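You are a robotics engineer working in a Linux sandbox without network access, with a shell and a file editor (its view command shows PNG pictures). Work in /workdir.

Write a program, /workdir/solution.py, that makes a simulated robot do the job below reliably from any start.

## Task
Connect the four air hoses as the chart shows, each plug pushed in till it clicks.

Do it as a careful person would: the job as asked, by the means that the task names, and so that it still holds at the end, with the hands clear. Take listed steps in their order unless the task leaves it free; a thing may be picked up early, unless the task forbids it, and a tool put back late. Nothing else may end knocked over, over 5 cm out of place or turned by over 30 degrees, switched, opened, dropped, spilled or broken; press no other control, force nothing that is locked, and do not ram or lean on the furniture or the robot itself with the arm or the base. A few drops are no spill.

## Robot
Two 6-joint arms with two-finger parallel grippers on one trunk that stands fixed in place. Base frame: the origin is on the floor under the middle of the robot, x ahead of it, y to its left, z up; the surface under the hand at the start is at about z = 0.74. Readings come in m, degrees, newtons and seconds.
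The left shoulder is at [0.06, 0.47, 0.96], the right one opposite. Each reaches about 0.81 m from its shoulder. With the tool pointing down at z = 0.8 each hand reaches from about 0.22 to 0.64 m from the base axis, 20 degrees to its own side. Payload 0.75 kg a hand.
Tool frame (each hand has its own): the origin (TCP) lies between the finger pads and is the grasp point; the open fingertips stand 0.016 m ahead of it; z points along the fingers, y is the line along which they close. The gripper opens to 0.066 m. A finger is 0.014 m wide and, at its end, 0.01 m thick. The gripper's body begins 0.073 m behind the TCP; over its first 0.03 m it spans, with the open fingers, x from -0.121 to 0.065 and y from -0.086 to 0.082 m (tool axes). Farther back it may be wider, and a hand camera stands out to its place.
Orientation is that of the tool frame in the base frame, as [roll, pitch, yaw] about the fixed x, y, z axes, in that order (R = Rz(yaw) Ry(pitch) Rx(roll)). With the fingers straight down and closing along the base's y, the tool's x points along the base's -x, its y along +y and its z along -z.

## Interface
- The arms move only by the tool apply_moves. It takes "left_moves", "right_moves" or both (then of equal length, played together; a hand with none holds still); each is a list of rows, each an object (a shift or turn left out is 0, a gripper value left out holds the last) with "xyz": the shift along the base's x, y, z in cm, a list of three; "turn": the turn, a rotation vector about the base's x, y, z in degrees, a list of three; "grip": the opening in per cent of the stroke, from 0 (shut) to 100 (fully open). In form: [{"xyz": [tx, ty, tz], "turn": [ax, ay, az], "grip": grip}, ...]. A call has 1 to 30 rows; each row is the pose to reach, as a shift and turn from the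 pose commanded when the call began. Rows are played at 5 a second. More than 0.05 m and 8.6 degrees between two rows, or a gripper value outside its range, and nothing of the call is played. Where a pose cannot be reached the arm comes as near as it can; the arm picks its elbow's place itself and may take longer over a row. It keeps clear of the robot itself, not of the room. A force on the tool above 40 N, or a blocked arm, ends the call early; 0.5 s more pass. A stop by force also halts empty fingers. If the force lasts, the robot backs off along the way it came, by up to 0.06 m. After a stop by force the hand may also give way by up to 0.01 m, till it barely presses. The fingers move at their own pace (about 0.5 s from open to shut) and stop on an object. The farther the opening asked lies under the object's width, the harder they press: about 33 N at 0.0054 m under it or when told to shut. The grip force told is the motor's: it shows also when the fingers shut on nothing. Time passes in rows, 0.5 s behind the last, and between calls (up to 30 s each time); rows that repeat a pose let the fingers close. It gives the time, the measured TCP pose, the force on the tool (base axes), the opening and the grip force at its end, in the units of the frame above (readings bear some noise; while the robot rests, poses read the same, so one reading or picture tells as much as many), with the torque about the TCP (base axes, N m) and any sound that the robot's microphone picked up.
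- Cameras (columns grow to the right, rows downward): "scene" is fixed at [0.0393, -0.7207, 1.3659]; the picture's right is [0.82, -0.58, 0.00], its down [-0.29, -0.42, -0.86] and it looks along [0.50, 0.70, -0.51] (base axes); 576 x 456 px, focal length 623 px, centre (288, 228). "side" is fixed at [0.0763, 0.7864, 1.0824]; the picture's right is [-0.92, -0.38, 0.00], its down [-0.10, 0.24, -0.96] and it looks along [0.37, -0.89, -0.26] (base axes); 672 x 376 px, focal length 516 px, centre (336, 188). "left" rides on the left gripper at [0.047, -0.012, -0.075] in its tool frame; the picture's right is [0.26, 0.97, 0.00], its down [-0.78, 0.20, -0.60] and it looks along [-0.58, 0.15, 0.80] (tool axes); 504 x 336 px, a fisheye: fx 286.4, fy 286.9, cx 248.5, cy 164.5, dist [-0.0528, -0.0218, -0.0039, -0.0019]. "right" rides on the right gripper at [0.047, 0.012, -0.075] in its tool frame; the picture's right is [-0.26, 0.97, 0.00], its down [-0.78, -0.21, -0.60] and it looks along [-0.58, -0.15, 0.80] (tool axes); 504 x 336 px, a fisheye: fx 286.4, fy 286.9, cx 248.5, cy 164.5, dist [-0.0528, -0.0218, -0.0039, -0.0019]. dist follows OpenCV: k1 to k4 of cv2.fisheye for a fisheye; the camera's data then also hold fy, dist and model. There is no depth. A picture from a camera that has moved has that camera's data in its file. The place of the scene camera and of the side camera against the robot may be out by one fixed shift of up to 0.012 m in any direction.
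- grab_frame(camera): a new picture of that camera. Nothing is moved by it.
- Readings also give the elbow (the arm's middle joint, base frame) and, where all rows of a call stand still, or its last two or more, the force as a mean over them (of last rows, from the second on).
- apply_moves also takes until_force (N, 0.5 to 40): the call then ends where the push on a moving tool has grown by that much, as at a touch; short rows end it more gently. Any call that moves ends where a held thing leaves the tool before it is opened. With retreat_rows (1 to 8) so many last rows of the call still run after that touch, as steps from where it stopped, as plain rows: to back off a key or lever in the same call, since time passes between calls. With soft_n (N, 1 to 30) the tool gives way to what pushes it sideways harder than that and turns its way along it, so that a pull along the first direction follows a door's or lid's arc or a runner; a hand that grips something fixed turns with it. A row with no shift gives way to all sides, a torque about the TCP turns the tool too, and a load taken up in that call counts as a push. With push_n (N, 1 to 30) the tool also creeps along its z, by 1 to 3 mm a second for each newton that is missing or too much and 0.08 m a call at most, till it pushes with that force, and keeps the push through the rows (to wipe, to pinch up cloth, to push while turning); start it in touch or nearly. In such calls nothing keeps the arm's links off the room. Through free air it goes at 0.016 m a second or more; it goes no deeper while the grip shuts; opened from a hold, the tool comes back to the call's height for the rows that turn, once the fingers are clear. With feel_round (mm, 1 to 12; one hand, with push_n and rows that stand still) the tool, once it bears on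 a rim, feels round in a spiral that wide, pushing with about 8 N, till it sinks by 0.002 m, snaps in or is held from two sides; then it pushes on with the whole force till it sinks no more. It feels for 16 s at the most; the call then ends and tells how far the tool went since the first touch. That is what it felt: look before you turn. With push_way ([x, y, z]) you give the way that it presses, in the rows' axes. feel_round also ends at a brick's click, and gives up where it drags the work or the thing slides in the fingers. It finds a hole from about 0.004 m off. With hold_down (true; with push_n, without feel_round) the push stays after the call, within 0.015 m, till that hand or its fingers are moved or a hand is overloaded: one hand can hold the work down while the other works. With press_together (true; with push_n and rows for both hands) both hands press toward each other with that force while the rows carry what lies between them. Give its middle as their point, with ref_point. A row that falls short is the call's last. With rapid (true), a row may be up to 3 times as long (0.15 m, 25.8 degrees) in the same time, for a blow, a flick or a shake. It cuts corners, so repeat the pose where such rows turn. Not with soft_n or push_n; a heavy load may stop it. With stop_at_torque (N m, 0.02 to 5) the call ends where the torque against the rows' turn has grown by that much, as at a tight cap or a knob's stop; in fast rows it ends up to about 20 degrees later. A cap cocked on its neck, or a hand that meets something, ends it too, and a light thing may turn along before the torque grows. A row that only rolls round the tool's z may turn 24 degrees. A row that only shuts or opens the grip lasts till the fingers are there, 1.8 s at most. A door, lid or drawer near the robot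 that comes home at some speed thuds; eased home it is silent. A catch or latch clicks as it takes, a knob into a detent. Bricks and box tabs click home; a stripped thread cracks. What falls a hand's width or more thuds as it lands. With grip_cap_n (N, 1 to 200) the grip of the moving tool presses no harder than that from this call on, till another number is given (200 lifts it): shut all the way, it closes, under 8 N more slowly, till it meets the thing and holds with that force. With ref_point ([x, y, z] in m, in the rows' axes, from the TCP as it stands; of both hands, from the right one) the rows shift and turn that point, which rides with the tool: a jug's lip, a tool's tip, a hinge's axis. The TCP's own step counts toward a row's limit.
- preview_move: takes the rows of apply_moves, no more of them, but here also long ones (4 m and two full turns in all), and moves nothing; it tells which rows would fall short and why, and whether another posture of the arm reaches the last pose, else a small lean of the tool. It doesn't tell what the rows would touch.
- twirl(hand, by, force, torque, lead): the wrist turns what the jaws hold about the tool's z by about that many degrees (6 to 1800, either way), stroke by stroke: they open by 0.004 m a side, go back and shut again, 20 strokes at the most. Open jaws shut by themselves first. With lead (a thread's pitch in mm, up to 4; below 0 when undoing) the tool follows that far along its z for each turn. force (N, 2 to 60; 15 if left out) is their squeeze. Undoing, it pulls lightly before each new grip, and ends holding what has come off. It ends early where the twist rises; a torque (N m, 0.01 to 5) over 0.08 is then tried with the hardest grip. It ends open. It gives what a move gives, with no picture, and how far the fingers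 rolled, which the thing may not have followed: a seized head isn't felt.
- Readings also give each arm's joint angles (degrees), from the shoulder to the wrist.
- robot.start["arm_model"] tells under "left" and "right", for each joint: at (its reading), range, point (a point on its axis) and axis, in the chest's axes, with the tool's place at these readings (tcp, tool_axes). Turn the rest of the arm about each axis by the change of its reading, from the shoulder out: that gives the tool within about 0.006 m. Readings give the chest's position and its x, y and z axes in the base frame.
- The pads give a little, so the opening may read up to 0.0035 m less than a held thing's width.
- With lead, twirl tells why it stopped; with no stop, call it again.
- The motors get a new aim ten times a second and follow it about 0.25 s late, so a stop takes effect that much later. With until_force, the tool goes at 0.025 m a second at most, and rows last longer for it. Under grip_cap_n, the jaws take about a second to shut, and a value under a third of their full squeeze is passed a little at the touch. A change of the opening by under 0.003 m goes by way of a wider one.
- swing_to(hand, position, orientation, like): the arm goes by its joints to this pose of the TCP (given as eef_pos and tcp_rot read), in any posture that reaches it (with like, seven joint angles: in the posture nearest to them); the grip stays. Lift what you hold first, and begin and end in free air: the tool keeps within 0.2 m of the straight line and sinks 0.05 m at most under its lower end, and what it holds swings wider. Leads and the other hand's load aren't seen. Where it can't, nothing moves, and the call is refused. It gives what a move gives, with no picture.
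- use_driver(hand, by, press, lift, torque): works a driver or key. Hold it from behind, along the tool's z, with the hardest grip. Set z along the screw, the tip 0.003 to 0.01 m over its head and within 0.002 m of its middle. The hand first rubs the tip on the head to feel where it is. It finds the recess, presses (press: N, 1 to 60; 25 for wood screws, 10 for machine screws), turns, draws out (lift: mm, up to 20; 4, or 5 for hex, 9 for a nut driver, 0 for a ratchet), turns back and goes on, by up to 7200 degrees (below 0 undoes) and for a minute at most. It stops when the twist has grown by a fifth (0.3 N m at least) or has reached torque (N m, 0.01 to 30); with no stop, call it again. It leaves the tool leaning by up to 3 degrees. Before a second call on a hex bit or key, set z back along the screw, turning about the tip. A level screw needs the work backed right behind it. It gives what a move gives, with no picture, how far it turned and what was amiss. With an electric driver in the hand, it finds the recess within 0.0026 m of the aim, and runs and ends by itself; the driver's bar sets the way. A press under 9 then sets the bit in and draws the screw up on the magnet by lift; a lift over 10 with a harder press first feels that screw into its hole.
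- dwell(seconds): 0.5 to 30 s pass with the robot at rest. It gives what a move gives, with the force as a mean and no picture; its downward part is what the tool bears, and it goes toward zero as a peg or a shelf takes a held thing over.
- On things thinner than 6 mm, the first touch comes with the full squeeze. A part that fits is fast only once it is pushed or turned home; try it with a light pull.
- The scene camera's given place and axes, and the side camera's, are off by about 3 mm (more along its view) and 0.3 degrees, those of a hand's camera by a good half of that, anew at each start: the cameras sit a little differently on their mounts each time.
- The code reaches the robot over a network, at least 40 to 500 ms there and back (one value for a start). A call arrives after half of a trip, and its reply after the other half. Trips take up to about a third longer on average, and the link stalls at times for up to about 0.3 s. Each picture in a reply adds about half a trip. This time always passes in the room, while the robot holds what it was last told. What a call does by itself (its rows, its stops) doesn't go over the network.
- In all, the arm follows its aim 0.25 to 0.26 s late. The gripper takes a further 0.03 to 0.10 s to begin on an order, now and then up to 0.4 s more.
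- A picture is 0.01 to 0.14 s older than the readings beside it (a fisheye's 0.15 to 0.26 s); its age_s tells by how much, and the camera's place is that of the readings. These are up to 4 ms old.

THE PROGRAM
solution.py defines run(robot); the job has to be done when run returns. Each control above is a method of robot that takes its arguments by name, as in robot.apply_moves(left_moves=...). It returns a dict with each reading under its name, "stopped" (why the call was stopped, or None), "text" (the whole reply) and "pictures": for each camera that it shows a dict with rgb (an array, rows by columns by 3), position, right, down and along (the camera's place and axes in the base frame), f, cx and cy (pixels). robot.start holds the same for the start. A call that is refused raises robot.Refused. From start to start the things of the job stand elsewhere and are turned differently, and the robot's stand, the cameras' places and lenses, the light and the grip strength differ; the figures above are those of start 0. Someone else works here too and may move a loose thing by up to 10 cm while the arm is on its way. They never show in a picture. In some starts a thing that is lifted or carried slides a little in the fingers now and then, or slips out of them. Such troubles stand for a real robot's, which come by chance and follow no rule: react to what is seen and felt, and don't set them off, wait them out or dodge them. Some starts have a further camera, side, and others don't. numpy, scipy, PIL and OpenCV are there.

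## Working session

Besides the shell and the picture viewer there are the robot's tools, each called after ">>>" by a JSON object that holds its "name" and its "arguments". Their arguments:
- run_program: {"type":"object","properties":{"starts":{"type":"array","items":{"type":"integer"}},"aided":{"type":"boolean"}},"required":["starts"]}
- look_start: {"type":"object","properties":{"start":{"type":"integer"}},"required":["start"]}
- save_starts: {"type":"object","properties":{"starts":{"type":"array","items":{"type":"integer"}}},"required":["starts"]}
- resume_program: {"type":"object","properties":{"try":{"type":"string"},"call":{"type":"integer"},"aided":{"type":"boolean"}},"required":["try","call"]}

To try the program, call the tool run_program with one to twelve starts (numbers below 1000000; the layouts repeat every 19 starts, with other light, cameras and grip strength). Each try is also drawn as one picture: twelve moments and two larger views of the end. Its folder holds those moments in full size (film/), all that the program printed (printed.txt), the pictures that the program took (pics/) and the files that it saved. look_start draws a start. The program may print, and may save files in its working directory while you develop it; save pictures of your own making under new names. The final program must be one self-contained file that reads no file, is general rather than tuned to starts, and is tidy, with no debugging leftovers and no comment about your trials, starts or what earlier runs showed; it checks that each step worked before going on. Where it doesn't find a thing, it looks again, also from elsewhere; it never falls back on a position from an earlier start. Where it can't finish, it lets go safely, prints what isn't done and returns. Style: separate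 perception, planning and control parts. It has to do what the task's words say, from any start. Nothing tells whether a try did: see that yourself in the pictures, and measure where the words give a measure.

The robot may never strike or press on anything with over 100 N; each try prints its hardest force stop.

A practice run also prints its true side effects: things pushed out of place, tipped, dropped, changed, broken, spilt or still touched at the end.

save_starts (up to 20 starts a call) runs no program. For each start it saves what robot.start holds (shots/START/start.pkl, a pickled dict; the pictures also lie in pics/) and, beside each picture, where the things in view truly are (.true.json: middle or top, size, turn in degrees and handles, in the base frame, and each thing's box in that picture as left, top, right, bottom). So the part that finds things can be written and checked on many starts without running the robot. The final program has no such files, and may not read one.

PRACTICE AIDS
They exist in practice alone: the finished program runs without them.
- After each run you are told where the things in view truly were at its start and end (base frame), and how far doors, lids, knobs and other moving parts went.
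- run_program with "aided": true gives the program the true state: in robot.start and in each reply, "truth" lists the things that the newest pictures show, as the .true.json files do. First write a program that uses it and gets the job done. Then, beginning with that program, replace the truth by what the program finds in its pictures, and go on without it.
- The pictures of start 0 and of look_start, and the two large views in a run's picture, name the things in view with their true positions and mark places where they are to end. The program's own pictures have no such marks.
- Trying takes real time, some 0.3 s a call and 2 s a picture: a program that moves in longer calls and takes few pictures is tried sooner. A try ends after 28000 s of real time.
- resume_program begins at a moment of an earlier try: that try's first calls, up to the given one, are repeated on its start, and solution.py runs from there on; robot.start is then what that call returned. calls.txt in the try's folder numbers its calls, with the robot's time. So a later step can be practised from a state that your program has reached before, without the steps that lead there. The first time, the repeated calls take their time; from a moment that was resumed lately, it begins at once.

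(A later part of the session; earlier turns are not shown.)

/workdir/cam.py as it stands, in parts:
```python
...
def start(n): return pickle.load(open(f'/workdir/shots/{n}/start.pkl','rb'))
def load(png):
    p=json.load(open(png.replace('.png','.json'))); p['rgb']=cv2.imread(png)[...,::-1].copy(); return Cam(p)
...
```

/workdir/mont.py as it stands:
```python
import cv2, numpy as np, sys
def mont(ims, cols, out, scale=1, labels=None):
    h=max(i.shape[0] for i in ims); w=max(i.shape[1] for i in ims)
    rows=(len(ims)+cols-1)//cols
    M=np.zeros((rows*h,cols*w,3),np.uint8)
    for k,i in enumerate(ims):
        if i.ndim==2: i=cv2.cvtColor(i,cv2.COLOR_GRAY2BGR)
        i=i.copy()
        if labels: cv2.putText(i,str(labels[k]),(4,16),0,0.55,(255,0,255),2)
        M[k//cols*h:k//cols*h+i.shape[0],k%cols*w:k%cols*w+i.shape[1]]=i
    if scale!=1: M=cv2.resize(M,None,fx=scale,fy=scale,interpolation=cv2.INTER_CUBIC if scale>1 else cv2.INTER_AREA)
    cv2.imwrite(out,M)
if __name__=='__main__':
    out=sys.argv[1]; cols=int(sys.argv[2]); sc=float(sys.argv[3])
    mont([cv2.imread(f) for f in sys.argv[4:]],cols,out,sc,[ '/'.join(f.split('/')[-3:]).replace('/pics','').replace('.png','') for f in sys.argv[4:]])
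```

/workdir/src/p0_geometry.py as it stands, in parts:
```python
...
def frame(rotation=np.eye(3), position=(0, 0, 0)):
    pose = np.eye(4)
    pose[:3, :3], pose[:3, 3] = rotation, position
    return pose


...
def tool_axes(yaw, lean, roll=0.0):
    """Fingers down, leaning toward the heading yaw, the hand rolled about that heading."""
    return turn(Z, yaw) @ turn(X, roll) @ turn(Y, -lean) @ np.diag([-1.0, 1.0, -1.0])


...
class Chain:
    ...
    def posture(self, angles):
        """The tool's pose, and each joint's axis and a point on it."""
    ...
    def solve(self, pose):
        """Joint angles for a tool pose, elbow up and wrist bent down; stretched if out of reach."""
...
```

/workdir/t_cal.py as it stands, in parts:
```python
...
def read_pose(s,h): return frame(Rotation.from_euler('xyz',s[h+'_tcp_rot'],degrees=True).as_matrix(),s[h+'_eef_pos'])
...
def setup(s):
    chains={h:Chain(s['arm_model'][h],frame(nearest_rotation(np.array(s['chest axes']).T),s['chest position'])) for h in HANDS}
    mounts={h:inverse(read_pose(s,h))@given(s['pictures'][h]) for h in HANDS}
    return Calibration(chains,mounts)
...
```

```bash
cd /workdir && cat an7.py | head -60; echo ------; cat an8.py | head -60; python3 - <<'E'
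import pickle
for r in ('005_start4','004_start0','003_start1'):
    L=pickle.load(open(f'runs/{r}/log.pkl','rb')); print(r,len(L),[x[0] if isinstance(x[0],str) else type(x[0]) for x in L][:12], len(L[1]))
L=pickle.load(open(f'runs/005_start4/log.pkl','rb'))
print(L[3][0]); print(L[3][-1]['text'])
E
sed -n 1,200p runs/005_start4/solution.py | tail -70
```

```text
from an2 import *
import an2
an2.PY[:]=[0.285,0.172,0.066,0.022,-0.022,-0.066,-0.172,-0.285]
for s in range(19):
    d=start(s); pts=[]
    T=[t for t in truth(s) if 'plug' in t['name']]
    for cn in ('scene','side','left','right'):
        c=Cam(d['pictures'][cn]); ch,mx=blobs(c); O=[]
        for t in T:
            k=t['name'].split()[0]; m=(ch[k]/(mx+10)>0.35).astype(np.uint8)
            dist=np.linalg.norm(t['centre']-c.pos); u=c.proj(t['centre']); rad=c.f*0.008/dist
            dt=cv2.distanceTransform(m,cv2.DIST_L2,5); nn,lab,st,ce=cv2.connectedComponentsWithStats((dt>0.65*rad).astype(np.uint8))
            if nn<2: continue
            dd=np.linalg.norm(ce[1:]-u,axis=1); j=dd.argmin()
            if dd[j]<(25 if c.k is not None else 10): O.append((np.array(t['centre']),ce[1+j]))
        if len(O)<3: continue
        sr=0.06 if c.k is not None else 0.005
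        x=least_squares(lambda x:np.concatenate([x[:3]/0.008,x[3:]/sr]+[(moved(c,x).proj(p)-u)/1.5 for p,u in O]),np.zeros(6),loss='soft_l1',x_scale=0.01).x
        c=moved(c,x); pts+=[c.on_z(uv,0.78)[:2] for uv,sc in rings(c) if sc>0.68]
    pts=np.array(pts); best=None
    for x in np.arange(0.45,0.65,0.005):
        for y in np.arange(-0.2,0.2,0.005):
                dd=np.linalg.norm(ports((x,y,0))[None,:,:2]-pts[:,None],axis=2).min(1); sc=np.exp(-(dd/0.012)**2).sum()
                if best is None or sc>best[0]: best=(sc,x,y,0)
    F=least_squares(lambda F:np.linalg.norm(ports(F)[None,:,:2]-pts[:,None],axis=2).min(1),best[1:],loss='cauchy',f_scale=0.004).x
    print(s,F[:2].round(3),round(np.degrees(F[2]),1),len(pts),'gaps',sorted([round(float(F[0]-t['centre'][0]),3) for t in T])[:4])
------
from an1 import *
L=pickle.load(open('runs/004_start0/log.pkl','rb')); ims=[]; k=0
for tag,r in L[1:]:
    if 'left_eef_pos' in r: last=r
    if 'side' in r['pictures']:
        c=Cam(r['pictures']['side']); p=np.array(last['left_eef_pos']); R=Rot.from_euler('xyz',last['left_tcp_rot'],degrees=True).as_matrix()
        U=R[:,1] if k%2==0 else R[:,0]; k+=1
        us=np.arange(-0.14,0.14,0.00045); vs=np.arange(-0.20,0.04,0.00045)
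        im,_=rectify(c,(255*(c.rgb[...,::-1]/255)**0.55).astype(np.uint8),p,U,R[:,2],us,vs)
        for u in np.arange(-0.14,0.141,0.02): x=int((u+0.14)/0.00045); cv2.line(im,(x,0),(x,999),(0,0,255) if abs(u)<1e-6 else (0,160,0),1); cv2.putText(im,'%d'%round(u*1000),(x,520),0,0.4,(255,0,0),1)
        for v in np.arange(-0.2,0.041,0.02): y=int((v+0.2)/0.00045); cv2.line(im,(0,y),(999,y),(0,0,255) if abs(v)<1e-6 else (0,160,0),1); cv2.putText(im,'%d'%round(v*1000),(0,y),0,0.4,(255,0,0),1)
        ims.append(im)
mont([ims[i] for i in (0,2,4,1,3,5)],3,'v/a.png')
005_start4 68 ['start', 'go', 'go', 'go', 'go', 'go', 'go', 'go', 'go', 'go', 'go', 'go'] 2
004_start0 20 ['start', 'go', 'go', 'grab', 'grab', 'go', 'grab', 'grab', 'go', 'grab', 'grab', 'go'] 2
003_start1 74 ['start', 'go', 'go', 'grab', 'go', 'grab', 'go', 'grab', 'go', 'grab', 'go', 'grab'] 2
go
time_s: 6.5
left_eef_pos: [0.4272, 0.0524, 0.826]
left_tcp_rot: [-179.4, 24.9, 179.8]
left_wrist_force: [-0.2, -0.3, 4.6]
left_mean force: [-0.67, 0.68, 4.28]
left_torque: [0.22, 0.22, 0.18]
left_width: 0.0658
left_grasp_force: 0.0
left_joint angles: [55.7, 40.2, 0.0, 78.4, -26.6, 49.4, 70.7]
left_elbow: [0.1939, 0.2714, 1.1498]
right_eef_pos: [0.1991, -0.4505, 1.1039]
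right_tcp_rot: [179.5, 0.4, 179.8]
right_wrist_force: [3.3, 1.4, 2.6]
right_mean force: [3.98, 1.16, 3.05]
right_torque: [-0.01, -0.23, -0.02]
right_width: 0.0659
right_grasp_force: 0.1
right_joint angles: [7.4, -40.8, 0.0, 115.8, 0.4, 104.5, 7.6]
right_elbow: [-0.0908, -0.4904, 1.2267]
left joints allow a turn about the tool's z of: [240.0, -100.0]
chest position: [0.0001, -0.0, 0.9601]
chest axes: [[1.0, 0.0, 0.0], [0.0, 1.0, 0.0], [0.0, 0.0, 1.0]]
from scipy.spatial.transform import Rotation as Rot
np.set_printoptions(precision=4,suppress=True,linewidth=160)
def toolR(yaw,lean,roll=0):
    R0=np.diag([-1.,1,-1])
    return (Rot.from_euler('z',yaw,degrees=True)*Rot.from_euler('x',roll,degrees=True)*Rot.from_euler('y',-lean,degrees=True)).as_matrix()@R0
class Ex:
    def __init__(s,robot):
        s.r=robot; s.last=robot.start; s.log=[('start',robot.start)]
        s.cmd={h:s.pose(h) for h in ('left','right')}
    def pose(s,h): return np.array(s.last[h+'_eef_pos']),Rot.from_euler('xyz',s.last[h+'_tcp_rot'],degrees=True).as_matrix()
    def rec(s,tag,r):
        s.log.append((tag,r))
        if 'left_eef_pos' in r: s.last=r
        return r
    def go(s,h,p,R,grip=None,step=0.03,hold=1,tag='go',**kw):
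        p0,R0=s.cmd[h]; dp=np.array(p)-p0; rv=Rot.from_matrix(R@R0.T).as_rotvec(degrees=True)
        n=int(max(1,np.ceil(np.linalg.norm(dp)/step),np.ceil(np.linalg.norm(rv)/7)))
        rows=[{'xyz':(dp*100*min(i,n)/n).tolist(),'turn':(rv*min(i,n)/n).tolist()} for i in range(1,n+1+hold)]
        if grip is not None:
            for r in rows: r['grip']=grip
        r=s.rec(tag,s.r.apply_moves(**{h+'_moves':rows},**kw)); s.cmd[h]=(np.array(p,float),R)
        pm,Rm=s.pose(h)
        print(tag,h,'t',r['time_s'],'err',(pm-p)*1000,Rot.from_matrix(Rm@R.T).as_rotvec(degrees=True),'F',r[h+'_wrist_force'],'w',r[h+'_width'],r['stopped'],list(r['pictures']))
        return r
    def grab(s,c,tag='grab'): return s.rec(tag,s.r.grab_frame(camera=c))
    def save(s): pickle.dump(s.log,open('log.pkl','wb'))
import numpy as np
from scipy.spatial.transform import Rotation as Rot
J=[0,1,3,4,5,6]
class Kin:
    def __init__(s,m,chest=(0,0,0.96)):
        s.at=np.radians(np.array(m['at'])[J]); s.rng=np.radians(np.array(m['range'])[J])
        s.pt=np.array(m['point'])[J]+chest; s.ax=np.array(m['axis'])[J]; s.ax/=np.linalg.norm(s.ax,axis=1)[:,None]
        s.tcp=np.array(m['tcp'])+chest; u,_,vt=np.linalg.svd(np.array(m['tool_axes']).T); s.R0=u@vt
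    def fk(s,q,jac=False):
        R=np.eye(3);t=np.zeros(3);A=[];P=[]
        Rs=Rot.from_rotvec(s.ax*(q-s.at)[:,None]).as_matrix()
        for i in range(6):
            A.append(R@s.ax[i]);P.append(R@s.pt[i]+t)
            t=t+R@(s.pt[i]-Rs[i]@s.pt[i]);R=R@Rs[i]
        p=R@s.tcp+t;Rt=R@s.R0
        if not jac: return p,Rt
        A=np.array(A);P=np.array(P)
        return p,Rt,np.vstack([np.cross(A,p-P).T,A.T])
    def ik(s,p,R,q=None):
        q=s.at.copy() if q is None else q.copy()
        for _ in range(80):
            pp,RR,Jm=s.fk(q,True)
            e=np.r_[p-pp,0.2*Rot.from_matrix(R@RR.T).as_rotvec()];Jm[3:]*=0.2
            if np.linalg.norm(e)<1e-5: return q,True
            d=np.linalg.solve(Jm.T@Jm+1e-4*np.eye(6),Jm.T@e); d*=min(1,0.3/np.abs(d).max())
            q=np.clip(q+d,s.rng[:,0],s.rng[:,1])
        return q,False
def run(robot):
    e=Ex(robot)
    try:
        print(robot.preview_move(left_moves=[{'xyz':[-15,0,-25]}]))
        print(robot.preview_move(left_moves=[{'xyz':[5,0,-5]}]))
        e.go('right',[0.2,-0.45,1.1],toolR(0,0))
        K=Kin(robot.start['arm_model']['left']); out=[]
        for P,R in (([0.43,0.05,0.82],toolR(0,25)),([0.36,0.2,0.80],toolR(-90,25))):
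            e.go('left',P,R,hold=2)
            q0,_=K.ik(np.array(P),R,np.radians(np.array(e.last['left_joint angles'])[J]))
            for a in [0,.3,.6,.9,1.2,1.2,1.0,.8,.6,.4,.2,0,-.2,-.4,-.6,-.8,-1,-1.2,-1.2,-.9,-.6,-.3,0,.3,.6,.9,1.2,-1.2,1.2,1.3,1.4,1.5]:
                qc=q0+np.radians(a)*np.array([0.6,1,-1,1,1,1]); p,Rr=K.fk(qc)
                r=e.go('left',p,Rr,hold=1)
                qm,_=K.ik(*e.pose('left'),qc)
                out.append((a,np.degrees(qm-q0),r['left_joint angles'],r['left_wrist_force']))
        for o in out: print(*o)
    finally: e.save()
```

```bash
cd /workdir && cat > t_kp.py <<'E'
from t_cal import *
L=pickle.load(open('runs/005_start4/log.pkl','rb')); s=L[0][1]; cal=setup(s); ch=cal.chains['left']
A=[0,.3,.6,.9,1.2,1.2,1.0,.8,.6,.4,.2,0,-.2,-.4,-.6,-.8,-1,-1.2,-1.2,-.9,-.6,-.3,0,.3,.6,.9,1.2,-1.2,1.2,1.3,1.4,1.5]
k=2
for P,R in (([0.43,0.05,0.82],tool_axes(0,np.radians(25))),([0.36,0.2,0.80],tool_axes(np.radians(-90),np.radians(25)))):
    k+=1; q0=ch.solve(frame(R,P)); rows=[]
    for a in A:
        r=L[k][1]; k+=1
        qc=q0+np.radians(a)*np.array([0.6,1,-1,1,1,1]); q=ch.solve(read_pose(r,'left'))
        T,ax,pt=ch.posture(q); J=np.c_[np.cross(ax,T[:3,3]-pt),ax]
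        tau=J@np.r_[r['left_wrist_force'],r['left_torque']]
        rows.append(np.r_[np.degrees(qc-q),tau,np.degrees(q-q0)])
        print('%5.1f'%a,rows[-1][:6],rows[-1][6:12],rows[-1][12:])
    rows=np.array(rows)
    for j in range(6):
        c=np.polyfit(rows[:,j],rows[:,6+j],1); print(j,'Nm/deg',c[0].round(3),'Nm/rad',(c[0]*57.3).round(1),'off',(-c[1]/c[0]).round(2),'rms',np.std(np.polyval(c,rows[:,j])-rows[:,6+j]).round(3))
E
python3 t_kp.py
```

```text
  0.0 [ 0.07  1.56 -1.66 -0.39  0.73  0.47] [ 0.01 -2.25 -1.18 -0.1   0.15  0.07] [-0.07 -1.56  1.66  0.39 -0.73 -0.47]
  0.3 [ 0.26  1.59 -1.99 -0.    1.06  0.33] [-0.54 -1.07  0.29 -0.03  0.82  0.06] [-0.08 -1.29  1.69  0.3  -0.76 -0.03]
  0.6 [ 0.23  1.51 -2.27  0.14  1.1   0.24] [-0.69  0.5   3.43  0.19  2.1  -0.09] [ 0.13 -0.91  1.67  0.46 -0.5   0.36]
  0.9 [ 0.22  1.54 -2.57  0.48  1.46  0.07] [-0.31  0.05  2.49  0.26  1.77 -0.02] [ 0.32 -0.64  1.67  0.42 -0.56  0.83]
  1.2 [ 0.18  1.29 -2.04  0.36  0.95  0.17] [-1.07  0.49  3.09  0.07  1.93 -0.07] [ 0.54 -0.09  0.84  0.84  0.25  1.03]
  1.2 [ 0.17  1.28 -2.01  0.36  0.94  0.17] [-0.94  0.73  2.81  0.05  1.65 -0.12] [ 0.55 -0.08  0.81  0.84  0.26  1.03]
  1.0 [ 0.07  1.03 -1.68  0.02  0.61  0.01] [-0.63  0.34  1.95 -0.01  1.15 -0.1 ] [ 0.53 -0.03  0.68  0.98  0.39  0.99]
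  0.8 [-0.07  0.84 -1.56 -0.18  0.85 -0.05] [ 0.89 -1.14 -1.74  0.09 -0.72  0.1 ] [ 0.55 -0.04  0.76  0.98 -0.05  0.85]
  0.6 [-0.18  0.63 -1.52  0.19  0.9  -0.3 ] [ 1.02 -0.76 -2.    0.09 -1.06  0.09] [ 0.54 -0.03  0.92  0.41 -0.3   0.9 ]
  0.4 [-0.21  0.4  -1.25 -0.02  0.64 -0.3 ] [-0.14 -0.92 -1.98 -0.21 -0.92  0.09] [ 0.45 -0.    0.85  0.42 -0.24  0.7 ]
  0.2 [-0.25  0.23 -1.32  0.15  0.66 -0.3 ] [ 0.38 -0.1  -2.06 -0.09 -1.37  0.09] [ 0.37 -0.03  1.12  0.05 -0.46  0.5 ]
  0.0 [-0.31  0.03 -1.08 -0.05  0.39 -0.34] [ 0.09  0.35 -1.02 -0.02 -0.83  0.08] [ 0.31 -0.03  1.08  0.05 -0.39  0.34]
 -0.2 [-0.15 -0.18 -1.42 -0.06  0.77 -0.23] [ 1.29  0.24 -3.59 -0.08 -2.55  0.08] [ 0.03 -0.02  1.62 -0.14 -0.97  0.03]
 -0.4 [-0.11 -0.32 -1.44 -0.21  0.74 -0.02] [ 1.23  0.52 -3.51 -0.05 -2.56  0.1 ] [-0.13 -0.08  1.84 -0.19 -1.14 -0.38]
 -0.6 [-0.12 -0.46 -1.39 -0.14  0.76 -0.05] [ 1.22 -0.04 -4.02 -0.14 -2.69  0.1 ] [-0.24 -0.14  1.99 -0.46 -1.36 -0.55]
 -0.8 [-0.11 -0.47 -1.47  0.04  0.8  -0.15] [ 1.02  0.62 -3.64 -0.1  -2.64  0.1 ] [-0.37 -0.33  2.27 -0.84 -1.6  -0.65]
 -1.0 [-0.12 -0.62 -1.21 -0.21  0.54  0.  ] [ 0.7   1.57 -2.22 -0.02 -2.17  0.06] [-0.48 -0.38  2.21 -0.79 -1.54 -1.  ]
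 -1.2 [-0.25 -0.69 -1.12 -0.06  0.49 -0.07] [ 1.12  0.46 -4.01 -0.18 -2.86  0.11] [-0.47 -0.51  2.32 -1.14 -1.69 -1.13]
 -1.2 [-0.24 -0.67 -1.14 -0.06  0.49 -0.06] [ 1.95  0.95 -3.26  0.14 -2.61  0.09] [-0.48 -0.53  2.34 -1.14 -1.69 -1.14]
 -0.9 [-0.06 -0.33 -1.48  0.08  0.81  0.25] [ 0.36  1.66 -2.19 -0.31 -2.03 -0.05] [-0.48 -0.57  2.38 -0.98 -1.71 -1.15]
 -0.6 [ 0.11 -0.01 -1.78  0.37  1.07  0.11] [-0.4   1.58  0.48 -0.07 -0.37 -0.06] [-0.47 -0.59  2.38 -0.97 -1.67 -0.71]
 -0.3 [ 0.3   0.27 -1.93  0.08  0.9   0.4 ] [-0.57  2.59  2.62  0.23  0.78 -0.06] [-0.48 -0.57  2.23 -0.38 -1.2  -0.7 ]
  0.0 [ 0.22  0.64 -2.25  0.42  1.28 -0.18] [-0.6   0.88  1.77  0.1   0.91 -0.04] [-0.22 -0.64  2.25 -0.42 -1.28  0.18]
  0.3 [ 0.31  0.93 -2.41  0.36  1.53  0.05] [-0.36  1.39  2.87  0.24  1.47 -0.08] [-0.13 -0.63  2.11 -0.06 -1.23  0.25]
  0.6 [ 0.2   1.16 -1.76  0.44  0.78  0.17] [-1.34  0.74  3.8   0.12  2.34 -0.08] [ 0.16 -0.56  1.16  0.16 -0.18  0.43]
  0.9 [ 0.13  1.32 -2.03  0.46  0.96  0.11] [-0.8   0.93  3.67  0.27  2.16 -0.03] [ 0.41 -0.42  1.13  0.44 -0.06  0.79]
  1.2 [ 0.16  1.29 -2.16  0.65  1.14 -0.27] [-0.88  0.53  3.3   0.24  2.05 -0.07] [ 0.56 -0.09  0.96  0.55  0.06  1.47]
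 -1.2 [-0.1  -0.38 -1.69  0.34  0.98 -0.49] [ 1.16  0.48 -3.71 -0.13 -2.64  0.1 ] [-0.62 -0.82  2.89 -1.54 -2.18 -0.71]
  1.2 [-0.02  1.55 -2.71  0.45  1.5  -0.3 ] [-0.81  0.96  3.68  0.24  2.15 -0.06] [ 0.74 -0.35  1.51  0.75 -0.3   1.5 ]
  1.3 [ 0.04  1.57 -2.64  0.51  1.51 -0.14] [-0.77  1.16  4.1   0.34  2.34 -0.05] [ 0.74 -0.27  1.34  0.79 -0.21  1.44]
  1.4 [ 0.09  1.63 -2.68  0.61  1.6  -0.05] [-0.79  0.64  3.37  0.17  2.05 -0.1 ] [ 0.75 -0.23  1.28  0.79 -0.2   1.45]
  1.5 [ 0.14  1.4  -2.19  0.27  0.96 -0.05] [-0.61 -0.84  0.66 -0.17  0.92 -0.05] [0.76 0.1  0.69 1.23 0.54 1.55]
0 Nm/deg -3.681 Nm/rad -210.9 off 0.02 rms 0.572
1 Nm/deg -0.333 Nm/rad -19.1 off 1.85 rms 0.913
2 Nm/deg -4.938 Nm/rad -282.9 off -1.78 rms 1.603
3 Nm/deg 0.346 Nm/rad 19.8 off 0.07 rms 0.134
4 Nm/deg 3.834 Nm/rad 219.7 off 0.94 rms 1.417
5 Nm/deg -0.129 Nm/rad -7.4 off 0.02 rms 0.074
  0.0 [ 0.49 -0.11  0.58  1.08 -2.7  -1.36] [-0.48  1.1  -2.4   0.32 -1.82  0.04] [-0.49  0.11 -0.58 -1.08  2.7   1.36]
  0.3 [ 0.72  0.23  0.3   0.75 -2.53 -0.41] [-0.08  0.76 -0.4  -0.09 -0.55 -0.06] [-0.54  0.07 -0.6  -0.45  2.83  0.71]
  0.6 [ 0.87  0.51 -0.02  0.48 -2.53  0.  ] [ 0.64  0.55  0.93 -0.18  0.17 -0.08] [-0.51  0.09 -0.58  0.12  3.13  0.6 ]
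  0.9 [ 0.87  0.79  0.06  0.92 -2.81 -0.57] [-0.11  0.27  1.04 -0.16  0.48  0.04] [-0.33  0.11 -0.96 -0.02  3.71  1.47]
  1.2 [ 0.81  1.06 -0.15  0.82 -2.52 -0.88] [ 0.47  0.03  2.42 -0.26  1.07  0.06] [-0.09  0.14 -1.05  0.38  3.72  2.08]
  1.2 [ 0.8   1.02 -0.04  1.08 -2.61 -1.05] [ 0.24  0.04  2.33 -0.33  0.92  0.04] [-0.08  0.18 -1.16  0.12  3.81  2.25]
  1.0 [ 0.7   0.83  0.13  0.73 -2.81 -0.64] [ 0.44  0.44  1.22 -0.11  0.46  0.04] [-0.1   0.17 -1.13  0.27  3.81  1.64]
  0.8 [ 0.58  0.62  0.32  0.54 -2.98 -0.66] [ 0.12 -0.66 -0.51  0.11  0.07 -0.01] [-0.1   0.18 -1.12  0.26  3.78  1.46]
  0.6 [ 0.5   0.41  0.49  0.49 -2.69 -0.49] [ 0.14 -0.52 -1.85  0.48 -0.36  0.07] [-0.14  0.19 -1.09  0.11  3.29  1.09]
  0.4 [ 0.46  0.19  0.63  0.76 -2.78 -0.72] [-0.41 -0.03 -1.4   0.31 -0.52  0.09] [-0.22  0.21 -1.03 -0.36  3.18  1.12]
  0.2 [ 0.36 -0.01  0.81  0.54 -2.97 -0.87] [ 0.01  0.26 -1.84  0.41 -0.75  0.05] [-0.24  0.21 -1.01 -0.34  3.17  1.07]
  0.0 [ 0.4  -0.16  0.68  0.43 -2.81 -0.73] [-0.73  0.61 -1.93  0.31 -1.06  0.09] [-0.4   0.16 -0.68 -0.43  2.81  0.73]
 -0.2 [ 0.29 -0.34  0.86  0.96 -2.94 -1.  ] [-0.64  0.79 -2.15  0.32 -1.13  0.07] [-0.41  0.14 -0.66 -1.16  2.74  0.8 ]
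 -0.4 [ 0.56 -0.54  1.    0.9  -3.19 -1.29] [-0.68  0.71 -2.72  0.45 -1.59  0.11] [-0.8   0.14 -0.6  -1.3   2.79  0.89]
 -0.6 [ 0.48 -0.47  0.72  0.66 -2.97 -1.08] [-0.47  1.48 -2.29  0.42 -1.35  0.12] [-0.84 -0.13 -0.12 -1.26  2.37  0.48]
 -0.8 [ 0.59 -0.54  0.94  0.84 -3.3  -0.71] [-0.84  1.32 -2.55  0.38 -1.63  0.11] [-1.07 -0.26 -0.14 -1.64  2.5  -0.09]
 -1.0 [ 0.65 -0.56  0.97  0.81 -3.26 -0.73] [-0.33  1.08 -2.36  0.44 -1.22  0.07] [-1.25 -0.44  0.03 -1.81  2.26 -0.27]
 -1.2 [ 0.57 -0.46  0.89  0.96 -3.2  -0.91] [-0.17  1.18 -1.93  0.42 -1.12  0.11] [-1.29 -0.74  0.31 -2.16  2.   -0.29]
 -1.2 [ 0.58 -0.44  0.88  0.97 -3.21 -0.91] [-0.24  1.46 -1.36  0.25 -0.95  0.07] [-1.3  -0.76  0.32 -2.17  2.01 -0.29]
 -0.9 [ 0.76 -0.1   0.57  1.29 -2.91 -0.91] [-0.2   0.98 -0.93  0.1  -0.6  -0.03] [-1.3  -0.8   0.33 -2.19  2.01  0.01]
 -0.6 [ 0.92  0.23  0.23  1.03 -2.72 -0.8 ] [ 0.7   1.25  1.89 -0.28  0.46 -0.06] [-1.28 -0.83  0.37 -1.63  2.12  0.2 ]
 -0.3 [ 0.92  0.57  0.09  1.18 -2.66 -0.52] [ 0.26  0.36  1.96 -0.42  0.6  -0.1 ] [-1.1  -0.87  0.21 -1.48  2.36  0.22]
  0.0 [ 0.69  0.83  0.    0.73 -2.48 -0.38] [ 0.51 -0.06  2.35 -0.45  1.   -0.08] [-0.69 -0.83 -0.   -0.73  2.48  0.38]
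  0.3 [ 0.88  0.96 -0.12  0.88 -2.5  -0.13] [ 0.13  0.1   2.65 -0.59  0.98 -0.09] [-0.7  -0.66 -0.18 -0.58  2.8   0.43]
  0.6 [ 0.8   0.84 -0.06  0.91 -2.39 -0.35] [ 0.27  0.06  2.55 -0.57  0.96 -0.1 ] [-0.44 -0.24 -0.54 -0.31  2.99  0.95]
  0.9 [ 0.91  0.8   0.01  0.68 -2.56 -0.4 ] [ 0.42  0.44  3.09 -0.34  1.21  0.1 ] [-0.37  0.1  -0.91  0.22  3.46  1.3 ]
  1.2 [ 0.92  0.92 -0.21  0.73 -2.43 -0.  ] [ 0.71 -0.04  2.42 -0.46  1.09 -0.11] [-0.2   0.28 -0.99  0.47  3.63  1.2 ]
 -1.2 [ 0.61 -0.25  0.71  0.65 -3.37 -0.81] [-1.03  1.44 -1.97  0.22 -1.36  0.09] [-1.33 -0.95  0.49 -1.85  2.17 -0.39]
  1.2 [ 0.79  1.05  0.03  1.22 -2.85 -0.85] [ 0.76 -0.2   2.3  -0.37  1.15 -0.08] [-0.07  0.15 -1.23 -0.02  4.05  2.05]
  1.3 [ 0.8   1.08 -0.09  0.89 -2.66 -0.4 ] [ 0.29 -0.6   1.2  -0.24  0.84 -0.07] [-0.02  0.22 -1.21  0.41  3.96  1.7 ]
  1.4 [ 0.78  1.16 -0.18  0.75 -2.55 -0.53] [ 0.69 -0.57  2.03 -0.4   1.04 -0.12] [ 0.06  0.24 -1.22  0.65  3.95  1.93]
  1.5 [ 0.89  1.   -0.03  0.83 -2.57 -0.53] [ 0.64  0.06  2.68 -0.53  1.15 -0.1 ] [ 0.01  0.5  -1.47  0.67  4.07  2.03]
0 Nm/deg 1.993 Nm/rad 114.2 off 0.67 rms 0.354
1 Nm/deg -0.862 Nm/rad -49.4 off 0.86 rms 0.378
2 Nm/deg -4.746 Nm/rad -271.9 off 0.37 rms 0.694
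3 Nm/deg -0.393 Nm/rad -22.5 off 0.76 rms 0.35
4 Nm/deg 2.826 Nm/rad 161.9 off -2.77 rms 0.653
5 Nm/deg -0.157 Nm/rad -9.0 off -0.62 rms 0.065
```

```bash
cd /workdir && cat > t_kp.py <<'E'
from t_cal import *
L=pickle.load(open('runs/005_start4/log.pkl','rb')); s=L[0][1]; cal=setup(s); ch=cal.chains['left']
A=[0,.3,.6,.9,1.2,1.2,1.0,.8,.6,.4,.2,0,-.2,-.4,-.6,-.8,-1,-1.2,-1.2,-.9,-.6,-.3,0,.3,.6,.9,1.2,-1.2,1.2,1.3,1.4,1.5]
k=2; D=[]
for P,R in (([0.43,0.05,0.82],tool_axes(0,np.radians(25))),([0.36,0.2,0.80],tool_axes(np.radians(-90),np.radians(25)))):
    k+=1; q0=ch.solve(frame(R,P)); rows=[]
    for a in A:
        r=L[k][1]; k+=1
        qc=q0+np.radians(a)*np.array([0.6,1,-1,1,1,1]); q=ch.solve(read_pose(r,'left'))
        T,ax,pt=ch.posture(q); J=np.c_[np.cross(ax,T[:3,3]-pt),ax]
        rows.append((qc-q,J,np.r_[r['left_wrist_force'],r['left_torque']]))
    D.append(rows); print(np.degrees(q0))
def models(J):
    yield 'full',np.linalg.inv(J)
    yield 'pos',np.vstack([np.linalg.pinv(J[:,:3]),np.linalg.pinv(J[:,3:])])
    M=np.zeros((6,6)); M[:3,:3]=np.linalg.inv(J[:3,:3]); M[3:,3:]=np.linalg.inv(J[3:,3:]); yield 'first3',M
    Jw=J.copy(); Jw[:3,3:]=0; Jw[3:,:3]=0
    for lam in (0.01,0.03,0.05,0.1): yield 'damp%g'%lam,np.linalg.solve(J.T@J+lam**2*np.eye(6),J.T)
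for i,(name,_) in enumerate(models(D[0][0][1])):
    X_=[];Y_=[]
    for n,rows in enumerate(D):
        x=np.array([-list(models(J))[i][1]*l for l,J,w in rows]); y=np.array([w for l,J,w in rows])
        X_.append(x-x.mean(0)); Y_.append(y-y.mean(0))
    x=np.concatenate(X_); y=np.concatenate(Y_)
    kp=np.linalg.lstsq(x[:,:3].reshape(-1,6),y[:,:3].ravel(),rcond=None)[0]
    print(name,kp,'res',(x@kp-y).std(0),'sig',y.std(0))
for l,J,w in D[0]: print(np.degrees(l),w)
E
python3 t_kp.py
```

```text
[ 55.79  41.8   76.68 -27.02  50.15  71.17]
[ 31.77  21.84 119.85  42.78  31.89 -93.88]
full [ 24.63 140.95 108.73   0.57 -25.28   1.1 ] res [2.16 2.93 1.01 1.05 0.69 0.5 ] sig [6.1  7.33 3.47 0.15 0.22 0.13]
pos [    -98.22     109.51     414.69      70.91     174.02 -187715.12] res [  2.34   3.79   1.43 102.02  89.61 345.74] sig [6.1  7.33 3.47 0.15 0.22 0.13]
first3 [  7.45  86.45 201.96   0.     0.     0.  ] res [2.51 3.47 2.   0.15 0.22 0.13] sig [6.1  7.33 3.47 0.15 0.22 0.13]
damp0.01 [ 24.82 141.36 109.33   0.8  -24.81   0.89] res [2.16 2.93 1.01 1.04 0.69 0.5 ] sig [6.1  7.33 3.47 0.15 0.22 0.13]
damp0.03 [ 26.27 144.52 114.15   2.69 -21.07  -0.77] res [2.15 2.94 1.   1.03 0.69 0.51] sig [6.1  7.33 3.47 0.15 0.22 0.13]
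damp0.05 [ 29.11 150.31 124.08   6.58 -14.14  -4.03] res [2.14 2.96 1.01 1.01 0.69 0.52] sig [6.1  7.33 3.47 0.15 0.22 0.13]
damp0.1 [ 40.96 171.21 173.83  25.4   10.7  -17.72] res [2.17 3.05 1.06 0.92 0.71 0.59] sig [6.1  7.33 3.47 0.15 0.22 0.13]
[ 0.07  1.56 -1.66 -0.39  0.73  0.47] [-0.2  -0.3   4.6   0.22  0.22  0.18]
[ 0.26  1.59 -1.99 -0.    1.06  0.33] [-1.5   2.7   3.2   0.22  0.17  0.17]
[ 0.23  1.51 -2.27  0.14  1.1   0.24] [-7.4  10.9   1.9  -0.23 -0.21 -0.2 ]
[ 0.22  1.54 -2.57  0.48  1.46  0.07] [-6.    7.8   2.5   0.02  0.01 -0.01]
[ 0.18  1.29 -2.04  0.36  0.95  0.17] [-5.9  10.3   1.7  -0.23 -0.18 -0.18]
[ 0.17  1.28 -2.01  0.36  0.94  0.17] [-4.9   8.9   0.9  -0.2  -0.14 -0.22]
[ 0.07  1.03 -1.68  0.02  0.61  0.01] [-3.7   6.6   0.9  -0.19 -0.17 -0.2 ]
[-0.07  0.84 -1.56 -0.18  0.85 -0.05] [ 1.6  -4.9   1.3   0.22  0.2   0.21]
[-0.18  0.63 -1.52  0.19  0.9  -0.3 ] [ 2.7  -6.5   0.1   0.22  0.21  0.2 ]
[-0.21  0.4  -1.25 -0.02  0.64 -0.3 ] [ 4.1  -4.8   0.4   0.14  0.16  0.16]
[-0.25  0.23 -1.32  0.15  0.66 -0.3 ] [ 4.7  -6.8  -1.8   0.07  0.1   0.13]
[-0.31  0.03 -1.08 -0.05  0.39 -0.34] [ 3.   -3.9  -1.9  -0.01  0.04  0.08]
[-0.15 -0.18 -1.42 -0.06  0.77 -0.23] [  8.   -13.1   -4.1    0.2    0.16   0.18]
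[-0.11 -0.32 -1.44 -0.21  0.74 -0.02] [  8.3  -13.3   -4.7    0.21   0.17   0.21]
[-0.12 -0.46 -1.39 -0.14  0.76 -0.05] [  8.9  -13.9   -3.8    0.24   0.21   0.22]
[-0.11 -0.47 -1.47  0.04  0.8  -0.15] [  9.2  -13.6   -5.     0.21   0.22   0.21]
[-0.12 -0.62 -1.21 -0.21  0.54  0.  ] [  7.2  -10.    -6.2   -0.05   0.03   0.04]
[-0.25 -0.69 -1.12 -0.06  0.49 -0.07] [  9.8  -14.5   -5.     0.21   0.15   0.22]
[-0.24 -0.67 -1.14 -0.06  0.49 -0.06] [  7.3  -13.9   -5.4    0.2    0.16   0.2 ]
[-0.06 -0.33 -1.48  0.08  0.81  0.25] [ 7.9  -9.8  -6.2   0.15 -0.08  0.02]
[ 0.11 -0.01 -1.78  0.37  1.07  0.11] [ 1.6  -0.2  -3.7  -0.24 -0.18 -0.18]
[ 0.3   0.27 -1.93  0.08  0.9   0.4 ] [-2.4   4.7  -3.9  -0.25 -0.18 -0.18]
[ 0.22  0.64 -2.25  0.42  1.28 -0.18] [-2.5   4.7  -0.4  -0.1  -0.05 -0.09]
[ 0.31  0.93 -2.41  0.36  1.53  0.05] [-5.    7.   -0.5  -0.08 -0.12 -0.13]
[ 0.2   1.16 -1.76  0.44  0.78  0.17] [-7.1  12.3   1.7  -0.25 -0.2  -0.2 ]
[ 0.13  1.32 -2.03  0.46  0.96  0.11] [-7.3  11.    1.2  -0.23 -0.19 -0.14]
[ 0.16  1.29 -2.16  0.65  1.14 -0.27] [-6.6  10.6   1.9  -0.24 -0.06 -0.18]
[-0.1  -0.38 -1.69  0.34  0.98 -0.49] [  9.   -13.6   -4.7    0.21   0.17   0.21]
[-0.02  1.55 -2.71  0.45  1.5  -0.3 ] [-7.1  11.    1.2  -0.22 -0.18 -0.16]
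[ 0.04  1.57 -2.64  0.51  1.51 -0.14] [-8.   12.    1.1  -0.28 -0.18 -0.18]
[ 0.09  1.63 -2.68  0.61  1.6  -0.05] [-6.7  10.6   1.7  -0.2  -0.15 -0.2 ]
[ 0.14  1.4  -2.19  0.27  0.96 -0.05] [-1.9   3.9   2.9   0.15  0.    0.01]
```

```bash
cd /workdir && cp solution.py v/solution_006.py && cat > solution.py <<'E'
import numpy as np, os
def show(tag, r):
    print(tag, r['time_s'], r['left_eef_pos'], r['left_tcp_rot'], 'F', r['left_wrist_force'], r['left_torque'], r['left_width'], r['stopped'])
    print('    ', [l for l in r['text'].split('\n') if not l.startswith(('left_', 'right_', 'chest', 'time'))])
def run(robot):
    print(os.getcwd(), os.path.exists('/workdir/shots/1/start.pkl'), list(robot.start))
    show('start', robot.start)
    r = robot.apply_moves(left_moves=[{}] * 3, push_n=18, push_way=[1, 0, 0], feel_round=3); show('feel', r)
    robot.grab_frame(camera='left')
    r = robot.apply_moves(left_moves=[{}] * 3); show('rest', r)
    r = robot.apply_moves(left_moves=[{'grip': 40}] * 3); show('open', r)
    robot.grab_frame(camera='left')
    r = robot.apply_moves(left_moves=[{'xyz': [-2, 0, 3]}] * 3); show('back', r)
    r = robot.swing_to(hand='left', position=[0.42, 0.1, 0.9], orientation=[180, 25, 180]); show('swing', r)
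    r = robot.apply_moves(left_moves=[{}] * 3); show('rest', r)
    r = robot.swing_to(hand='left', position=[0.42, 0.1, 0.9], orientation=[180, 25, 180]); show('swing', r)
    r = robot.swing_to(hand='left', position=[0.27, 0.29, 1.02], orientation=[180, 12, 180]); show('swing', r)
    r = robot.apply_moves(left_moves=[{}] * 3); show('rest', r)
    print(robot.preview_move(left_moves=[{'xyz': [0, 0, 1]}]))
E
```

```text
(no output)
```

>>> {"name": "resume_program", "arguments": {"try": "006_start1", "call": 109, "aided": true}}

```text
start 1: the program ran to its end; ended at 198 s after 12 calls; force stops 0; side effects: none; picture: runs/007_start1/film.png
truly, at the start (base frame, m): blue air hose middle [0.261, 0.292, 0.743]; blue hose plug middle [0.286, 0.161, 0.748], turned 26.0 degrees; blue hose plug middle [0.338, 0.183, 0.748], turned 26.0 degrees; yellow air hose middle [0.375, -0.081, 0.743]; yellow hose plug middle [0.366, 0.05, 0.748], turned -1.0 degrees; yellow hose plug middle [0.422, 0.046, 0.748], turned -1.0 degrees; red air hose middle [0.426, 0.365, 0.743]; red hose plug middle [0.4, 0.234, 0.748], turned 4.0 degrees; red hose plug middle [0.456, 0.235, 0.748], turned 4.0 degrees; green air hose middle [0.44, -0.215, 0.743]; green hose plug middle [0.417, -0.084, 0.748], turned 0.0 degrees; green hose plug middle [0.473, -0.086, 0.748], turned 0.0 degrees
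truly, at the end (base frame, m): blue air hose middle [0.261, 0.288, 0.743]; blue hose plug middle [0.286, 0.161, 0.748], turned 33.0 degrees; blue hose plug middle [0.332, 0.173, 0.748], turned 27.0 degrees; yellow air hose middle [0.374, -0.081, 0.743]; yellow hose plug middle [0.366, 0.05, 0.748], turned 1.0 degrees; yellow hose plug middle [0.422, 0.046, 0.748], turned -3.0 degrees; red air hose middle [0.344, 0.138, 0.753]; red hose plug middle [0.405, 0.084, 0.748], turned -157.0 degrees; red hose plug middle [0.468, 0.045, 0.749], turned 145.0 degrees; green air hose middle [0.439, -0.216, 0.743]; green hose plug middle [0.417, -0.084, 0.748], turned 0.0 degrees; green hose plug middle [0.471, -0.088, 0.748], turned 1.0 degrees
10.0]", 'stops so far: 1']
swing 194.3 [0.4194, 0.1025, 0.8831] [178.3, 24.1, 179.2] F [7.6, -8.4, -3.8] [-0.15, -0.19, -0.15] 0.0267 None
     ['stops so far: 1']
swing 196.1 [0.2709, 0.2886, 1.0155] [179.3, 11.8, -179.9] F [5.3, -6.0, 1.0] [-0.11, -0.29, -0.07] 0.0267 None
     ['stops so far: 1']
rest 197.4 [0.2702, 0.2892, 1.015] [179.3, 11.7, -179.9] F [6.0, -5.9, 1.3] [-0.12, -0.25, -0.05] 0.0267 None
     ["left joints allow a turn about the tool's z of: [220.0, -120.0]", 'stops so far: 1']
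{'stopped': None, 'text': 'every row is in reach', 'every row is in reach': '', 'truth': [{'name': 'blue air hose', 'centre': [0.261, 0.288, 0.743], 'corners': [[0.209, 0.356, 0.742], [0.277, 0.182, 0.748], [0.324, 0.195, 0.748], [0.257, 0.373, 0.742]], 'top_z': 0.748}, {'name': 'blue hose plug', 'centre': [0.286, 0.161, 0.748], 'size': [0.017, 0.017, 0.05], 'yaw': 33.0, 'tilt': 90, 'foot_top_z': [0.74, 0.757]}, {'name': 'blue hose plug', 'centre': [0.332, 0.173, 0.748], 'size': [0.017, 0.017, 0.05], 'yaw': 27.0, 'tilt': 90, 'foot_top_z': [0.74, 0.757]}, {'name': 'yellow air hose', 'centre': [0.374, -0.081, 0.743], 'corners': [[0.335, -0.159, 0.742], [0.379, -0.169, 0.742], [0.42, 0.023, 0.748], [0.364, 0.027, 0.748]], 'top_z': 0.748}, {'name': 'yellow hose plug', 'centre': [0.366, 0.05, 0.748], 'size': [0.017, 0.017, 0.05], 'yaw': 1.0, 'tilt': 90, 'foot_top_z': [0.74, 0.757]}, {'name': 'yellow hose plug', 'centre': [0.422, 0.046, 0.748], 'size': [0.017, 0.017, 0.05], 'yaw': -3.0, 'tilt': 90, 'foot_top_z': [0.74, 0.757]}, {'name': 'red air hose', 'centre': [0.344, 0.138, 0.753], 'corners': [[0.26, 0.152, 0.75], [0.449, 0.059, 0.751], [0.449, 0.059, 0.751], [0.296, 0.2, 0.753]], 'top_z': 0.76}, {'name': 'red hose plug', 'centre': [0.405, 0.084, 0.748], 'size': [0.017, 0.017, 0.05], 'yaw': -157.0, 'tilt': 90, 'foot_top_z': [0.74, 0.757]}, {'name': 'red hose plug', 'centre': [0.468, 0.045, 0.749], 'size': [0.017, 0.017, 0.05], 'yaw': 145.0, 'tilt': 85, 'foot_top_z': [0.739, 0.76]}, {'name': 'green air hose', 'centre': [0.439, -0.216, 0.743], 'corners': [[0.409, -0.29, 0.742], [0.46, -0.297, 0.742], [0.47, -0.111, 0.748], [0.416, -0.107, 0.748]], 'top_z': 0.748}, {'name': 'green hose plug', 'centre': [0.417, -0.084, 0.748], 'size': [0.017, 0.017, 0.05], 'yaw': 0.0, 'tilt': 90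, 'foot_top_z': [0.74, 0.757]}, {'name': 'green hose plug', 'centre': [0.471, -0.088, 0.748], 'size': [0.017, 0.017, 0.05], 'yaw': 1.0, 'tilt': 90, 'foot_top_z': [0.74, 0.757]}], 'pictures': {}}
```

```bash
cd /workdir; cut -c1-700 runs/007_start1/printed.txt | head -30; ls runs/007_start1 runs/007_start1/pics | tail -20
```

```text
/workdir/runs/007_start1 True ['stopped', 'text', 'time_s', 'left_eef_pos', 'left_tcp_rot', 'left_wrist_force', 'left_torque', 'left_width', 'left_grasp_force', 'left_joint angles', 'left_elbow', 'right_eef_pos', 'right_tcp_rot', 'right_wrist_force', 'right_torque', 'right_width', 'right_grasp_force', 'right_joint angles', 'right_elbow', "left joints allow a turn about the tool's z of", 'chest position', 'chest axes', 'truth', 'pictures', 'arm_model']
start 173.9 [0.4663, 0.0232, 0.7924] [178.4, 37.7, 177.8] F [9.4, -15.6, -7.3] [0.23, 0.03, 0.19] 0.0155 None
     ["left joints allow a turn about the tool's z of: [260.0, -90.0]"]
feel 186.6 [0.4819, 0.0159, 0.8031] [179.2, 35.9, 171.4] F [3.6, -6.0, 0.4] [0.11, 0.11, 0.21] 0.0155 stopped in row 3 (left hand): the arm was blocked; the commanded pose is now the measured one
     ["left joints allow a turn about the tool's z of: [240.0, -100.0]", 'the left tool went since the first touch: [0.0099, 0.0002, 0.0018]', 'stops so far: 1', 'stopped in row 3 (left hand): the arm was blocked; the commanded pose is now the measured one']
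rest 188.1 [0.4817, 0.016, 0.8029] [179.1, 35.9, 171.3] F [3.7, -6.1, 0.5] [0.14, 0.11, 0.19] 0.0155 None
     ["left joints allow a turn about the tool's z of: [240.0, -100.0]", 'stops so far: 1']
open 189.4 [0.4819, 0.0161, 0.8029] [179.2, 36.0, 171.6] F [2.5, -2.5, -0.4] [0.09, 0.12, 0.15] 0.0267 None
     ["left joints allow a turn about the tool's z of: [240.0, -100.0]", 'stops so far: 1']
back 190.9 [0.4605, 0.0149, 0.8225] [178.6, 35.5, 170.7] F [7.8, -13.4, -6.9] [-0.19, -0.07, -0.22] 0.0267 None
     ["left joints allow a turn about the tool's z of: [240.0, -100.0]", 'stops so far: 1']
swing 192.1 [0.4198, 0.1016, 0.883] [178.6, 24.2, 179.2] F [7.1, -8.9, -3.8] [-0.16, -0.19, -0.18] 0.0267 None
     ['stops so far: 1']
rest 193.4 [0.4195, 0.1024, 0.883] [178.3, 24.1, 179.2] F [6.4, -10.3, -3.5] [-0.14, -0.17, -0.16] 0.0267 None
     ["left joints allow a turn about the tool's z of: [240.0, -110.0]", 'stops so far: 1']
swing 194.3 [0.4194, 0.1025, 0.8831] [178.3, 24.1, 179.2] F [7.6, -8.4, -3.8] [-0.15, -0.19, -0.15] 0.0267 None
     ['stops so far: 1']
swing 196.1 [0.2709, 0.2886, 1.0155] [179.3, 11.8, -179.9] F [5.3, -6.0, 1.0] [-0.11, -0.29, -0.07] 0.0267 None
     ['stops so far: 1']
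rest 197.4 [0.2702, 0.2892, 1.015] [179.3, 11.7, -179.9] F [6.0, -5.9, 1.3] [-0.12, -0.25, -0.05] 0.0267 None
     ["left joints allow a turn about the tool's z of: [220.0, -120.0]", 'stops so far: 1']
{'stopped': None, 'text': 'every row is in reach', 'every row is in reach': '', 'truth': [{'name': 'blue air hose', 'centre': [0.261, 0.288, 0.743], 'corners': [[0.209, 0.356, 0.742], [0.277, 0.182, 0.748], [0.324, 0.195, 0.748], [0.257, 0.373, 0.742]], 'top_z': 0.748}, {'name': 'blue hose plug', 'centre': [0.286, 0.161, 0.748], 'size': [0.017, 0.017, 0.05], 'yaw': 33.0, 'tilt': 90, 'foot_top_z': [0.74, 0.757]}, {'name': 'blue hose plug', 'centre': [0.332, 0.173, 0.748], 'size': [0.017, 0.017, 0.05], 'yaw': 27.0, 'tilt': 90, 'foot_top_z': [0.74, 0.757]}, {'name': 'yellow air hose', 'centre': [0.374, -0.081, 0.743], 'corners': [[0.335, -0.159, 0.742], [0.379, -0.169, 0.742], [0.42, 0.023, 0.7
runs/007_start1:
calls.txt
film
film.png
pics
printed.txt
solution.py

runs/007_start1/pics:
137_left.json
137_left.png
140_left.json
140_left.png
```

```bash
cd /workdir && python3 mont.py v/a.png 2 1.5 runs/006_start1/pics/132_left.png runs/006_start1/pics/144_left.png runs/007_start1/pics/137_left.png runs/007_start1/pics/140_left.png
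```

```text
(no output)
```

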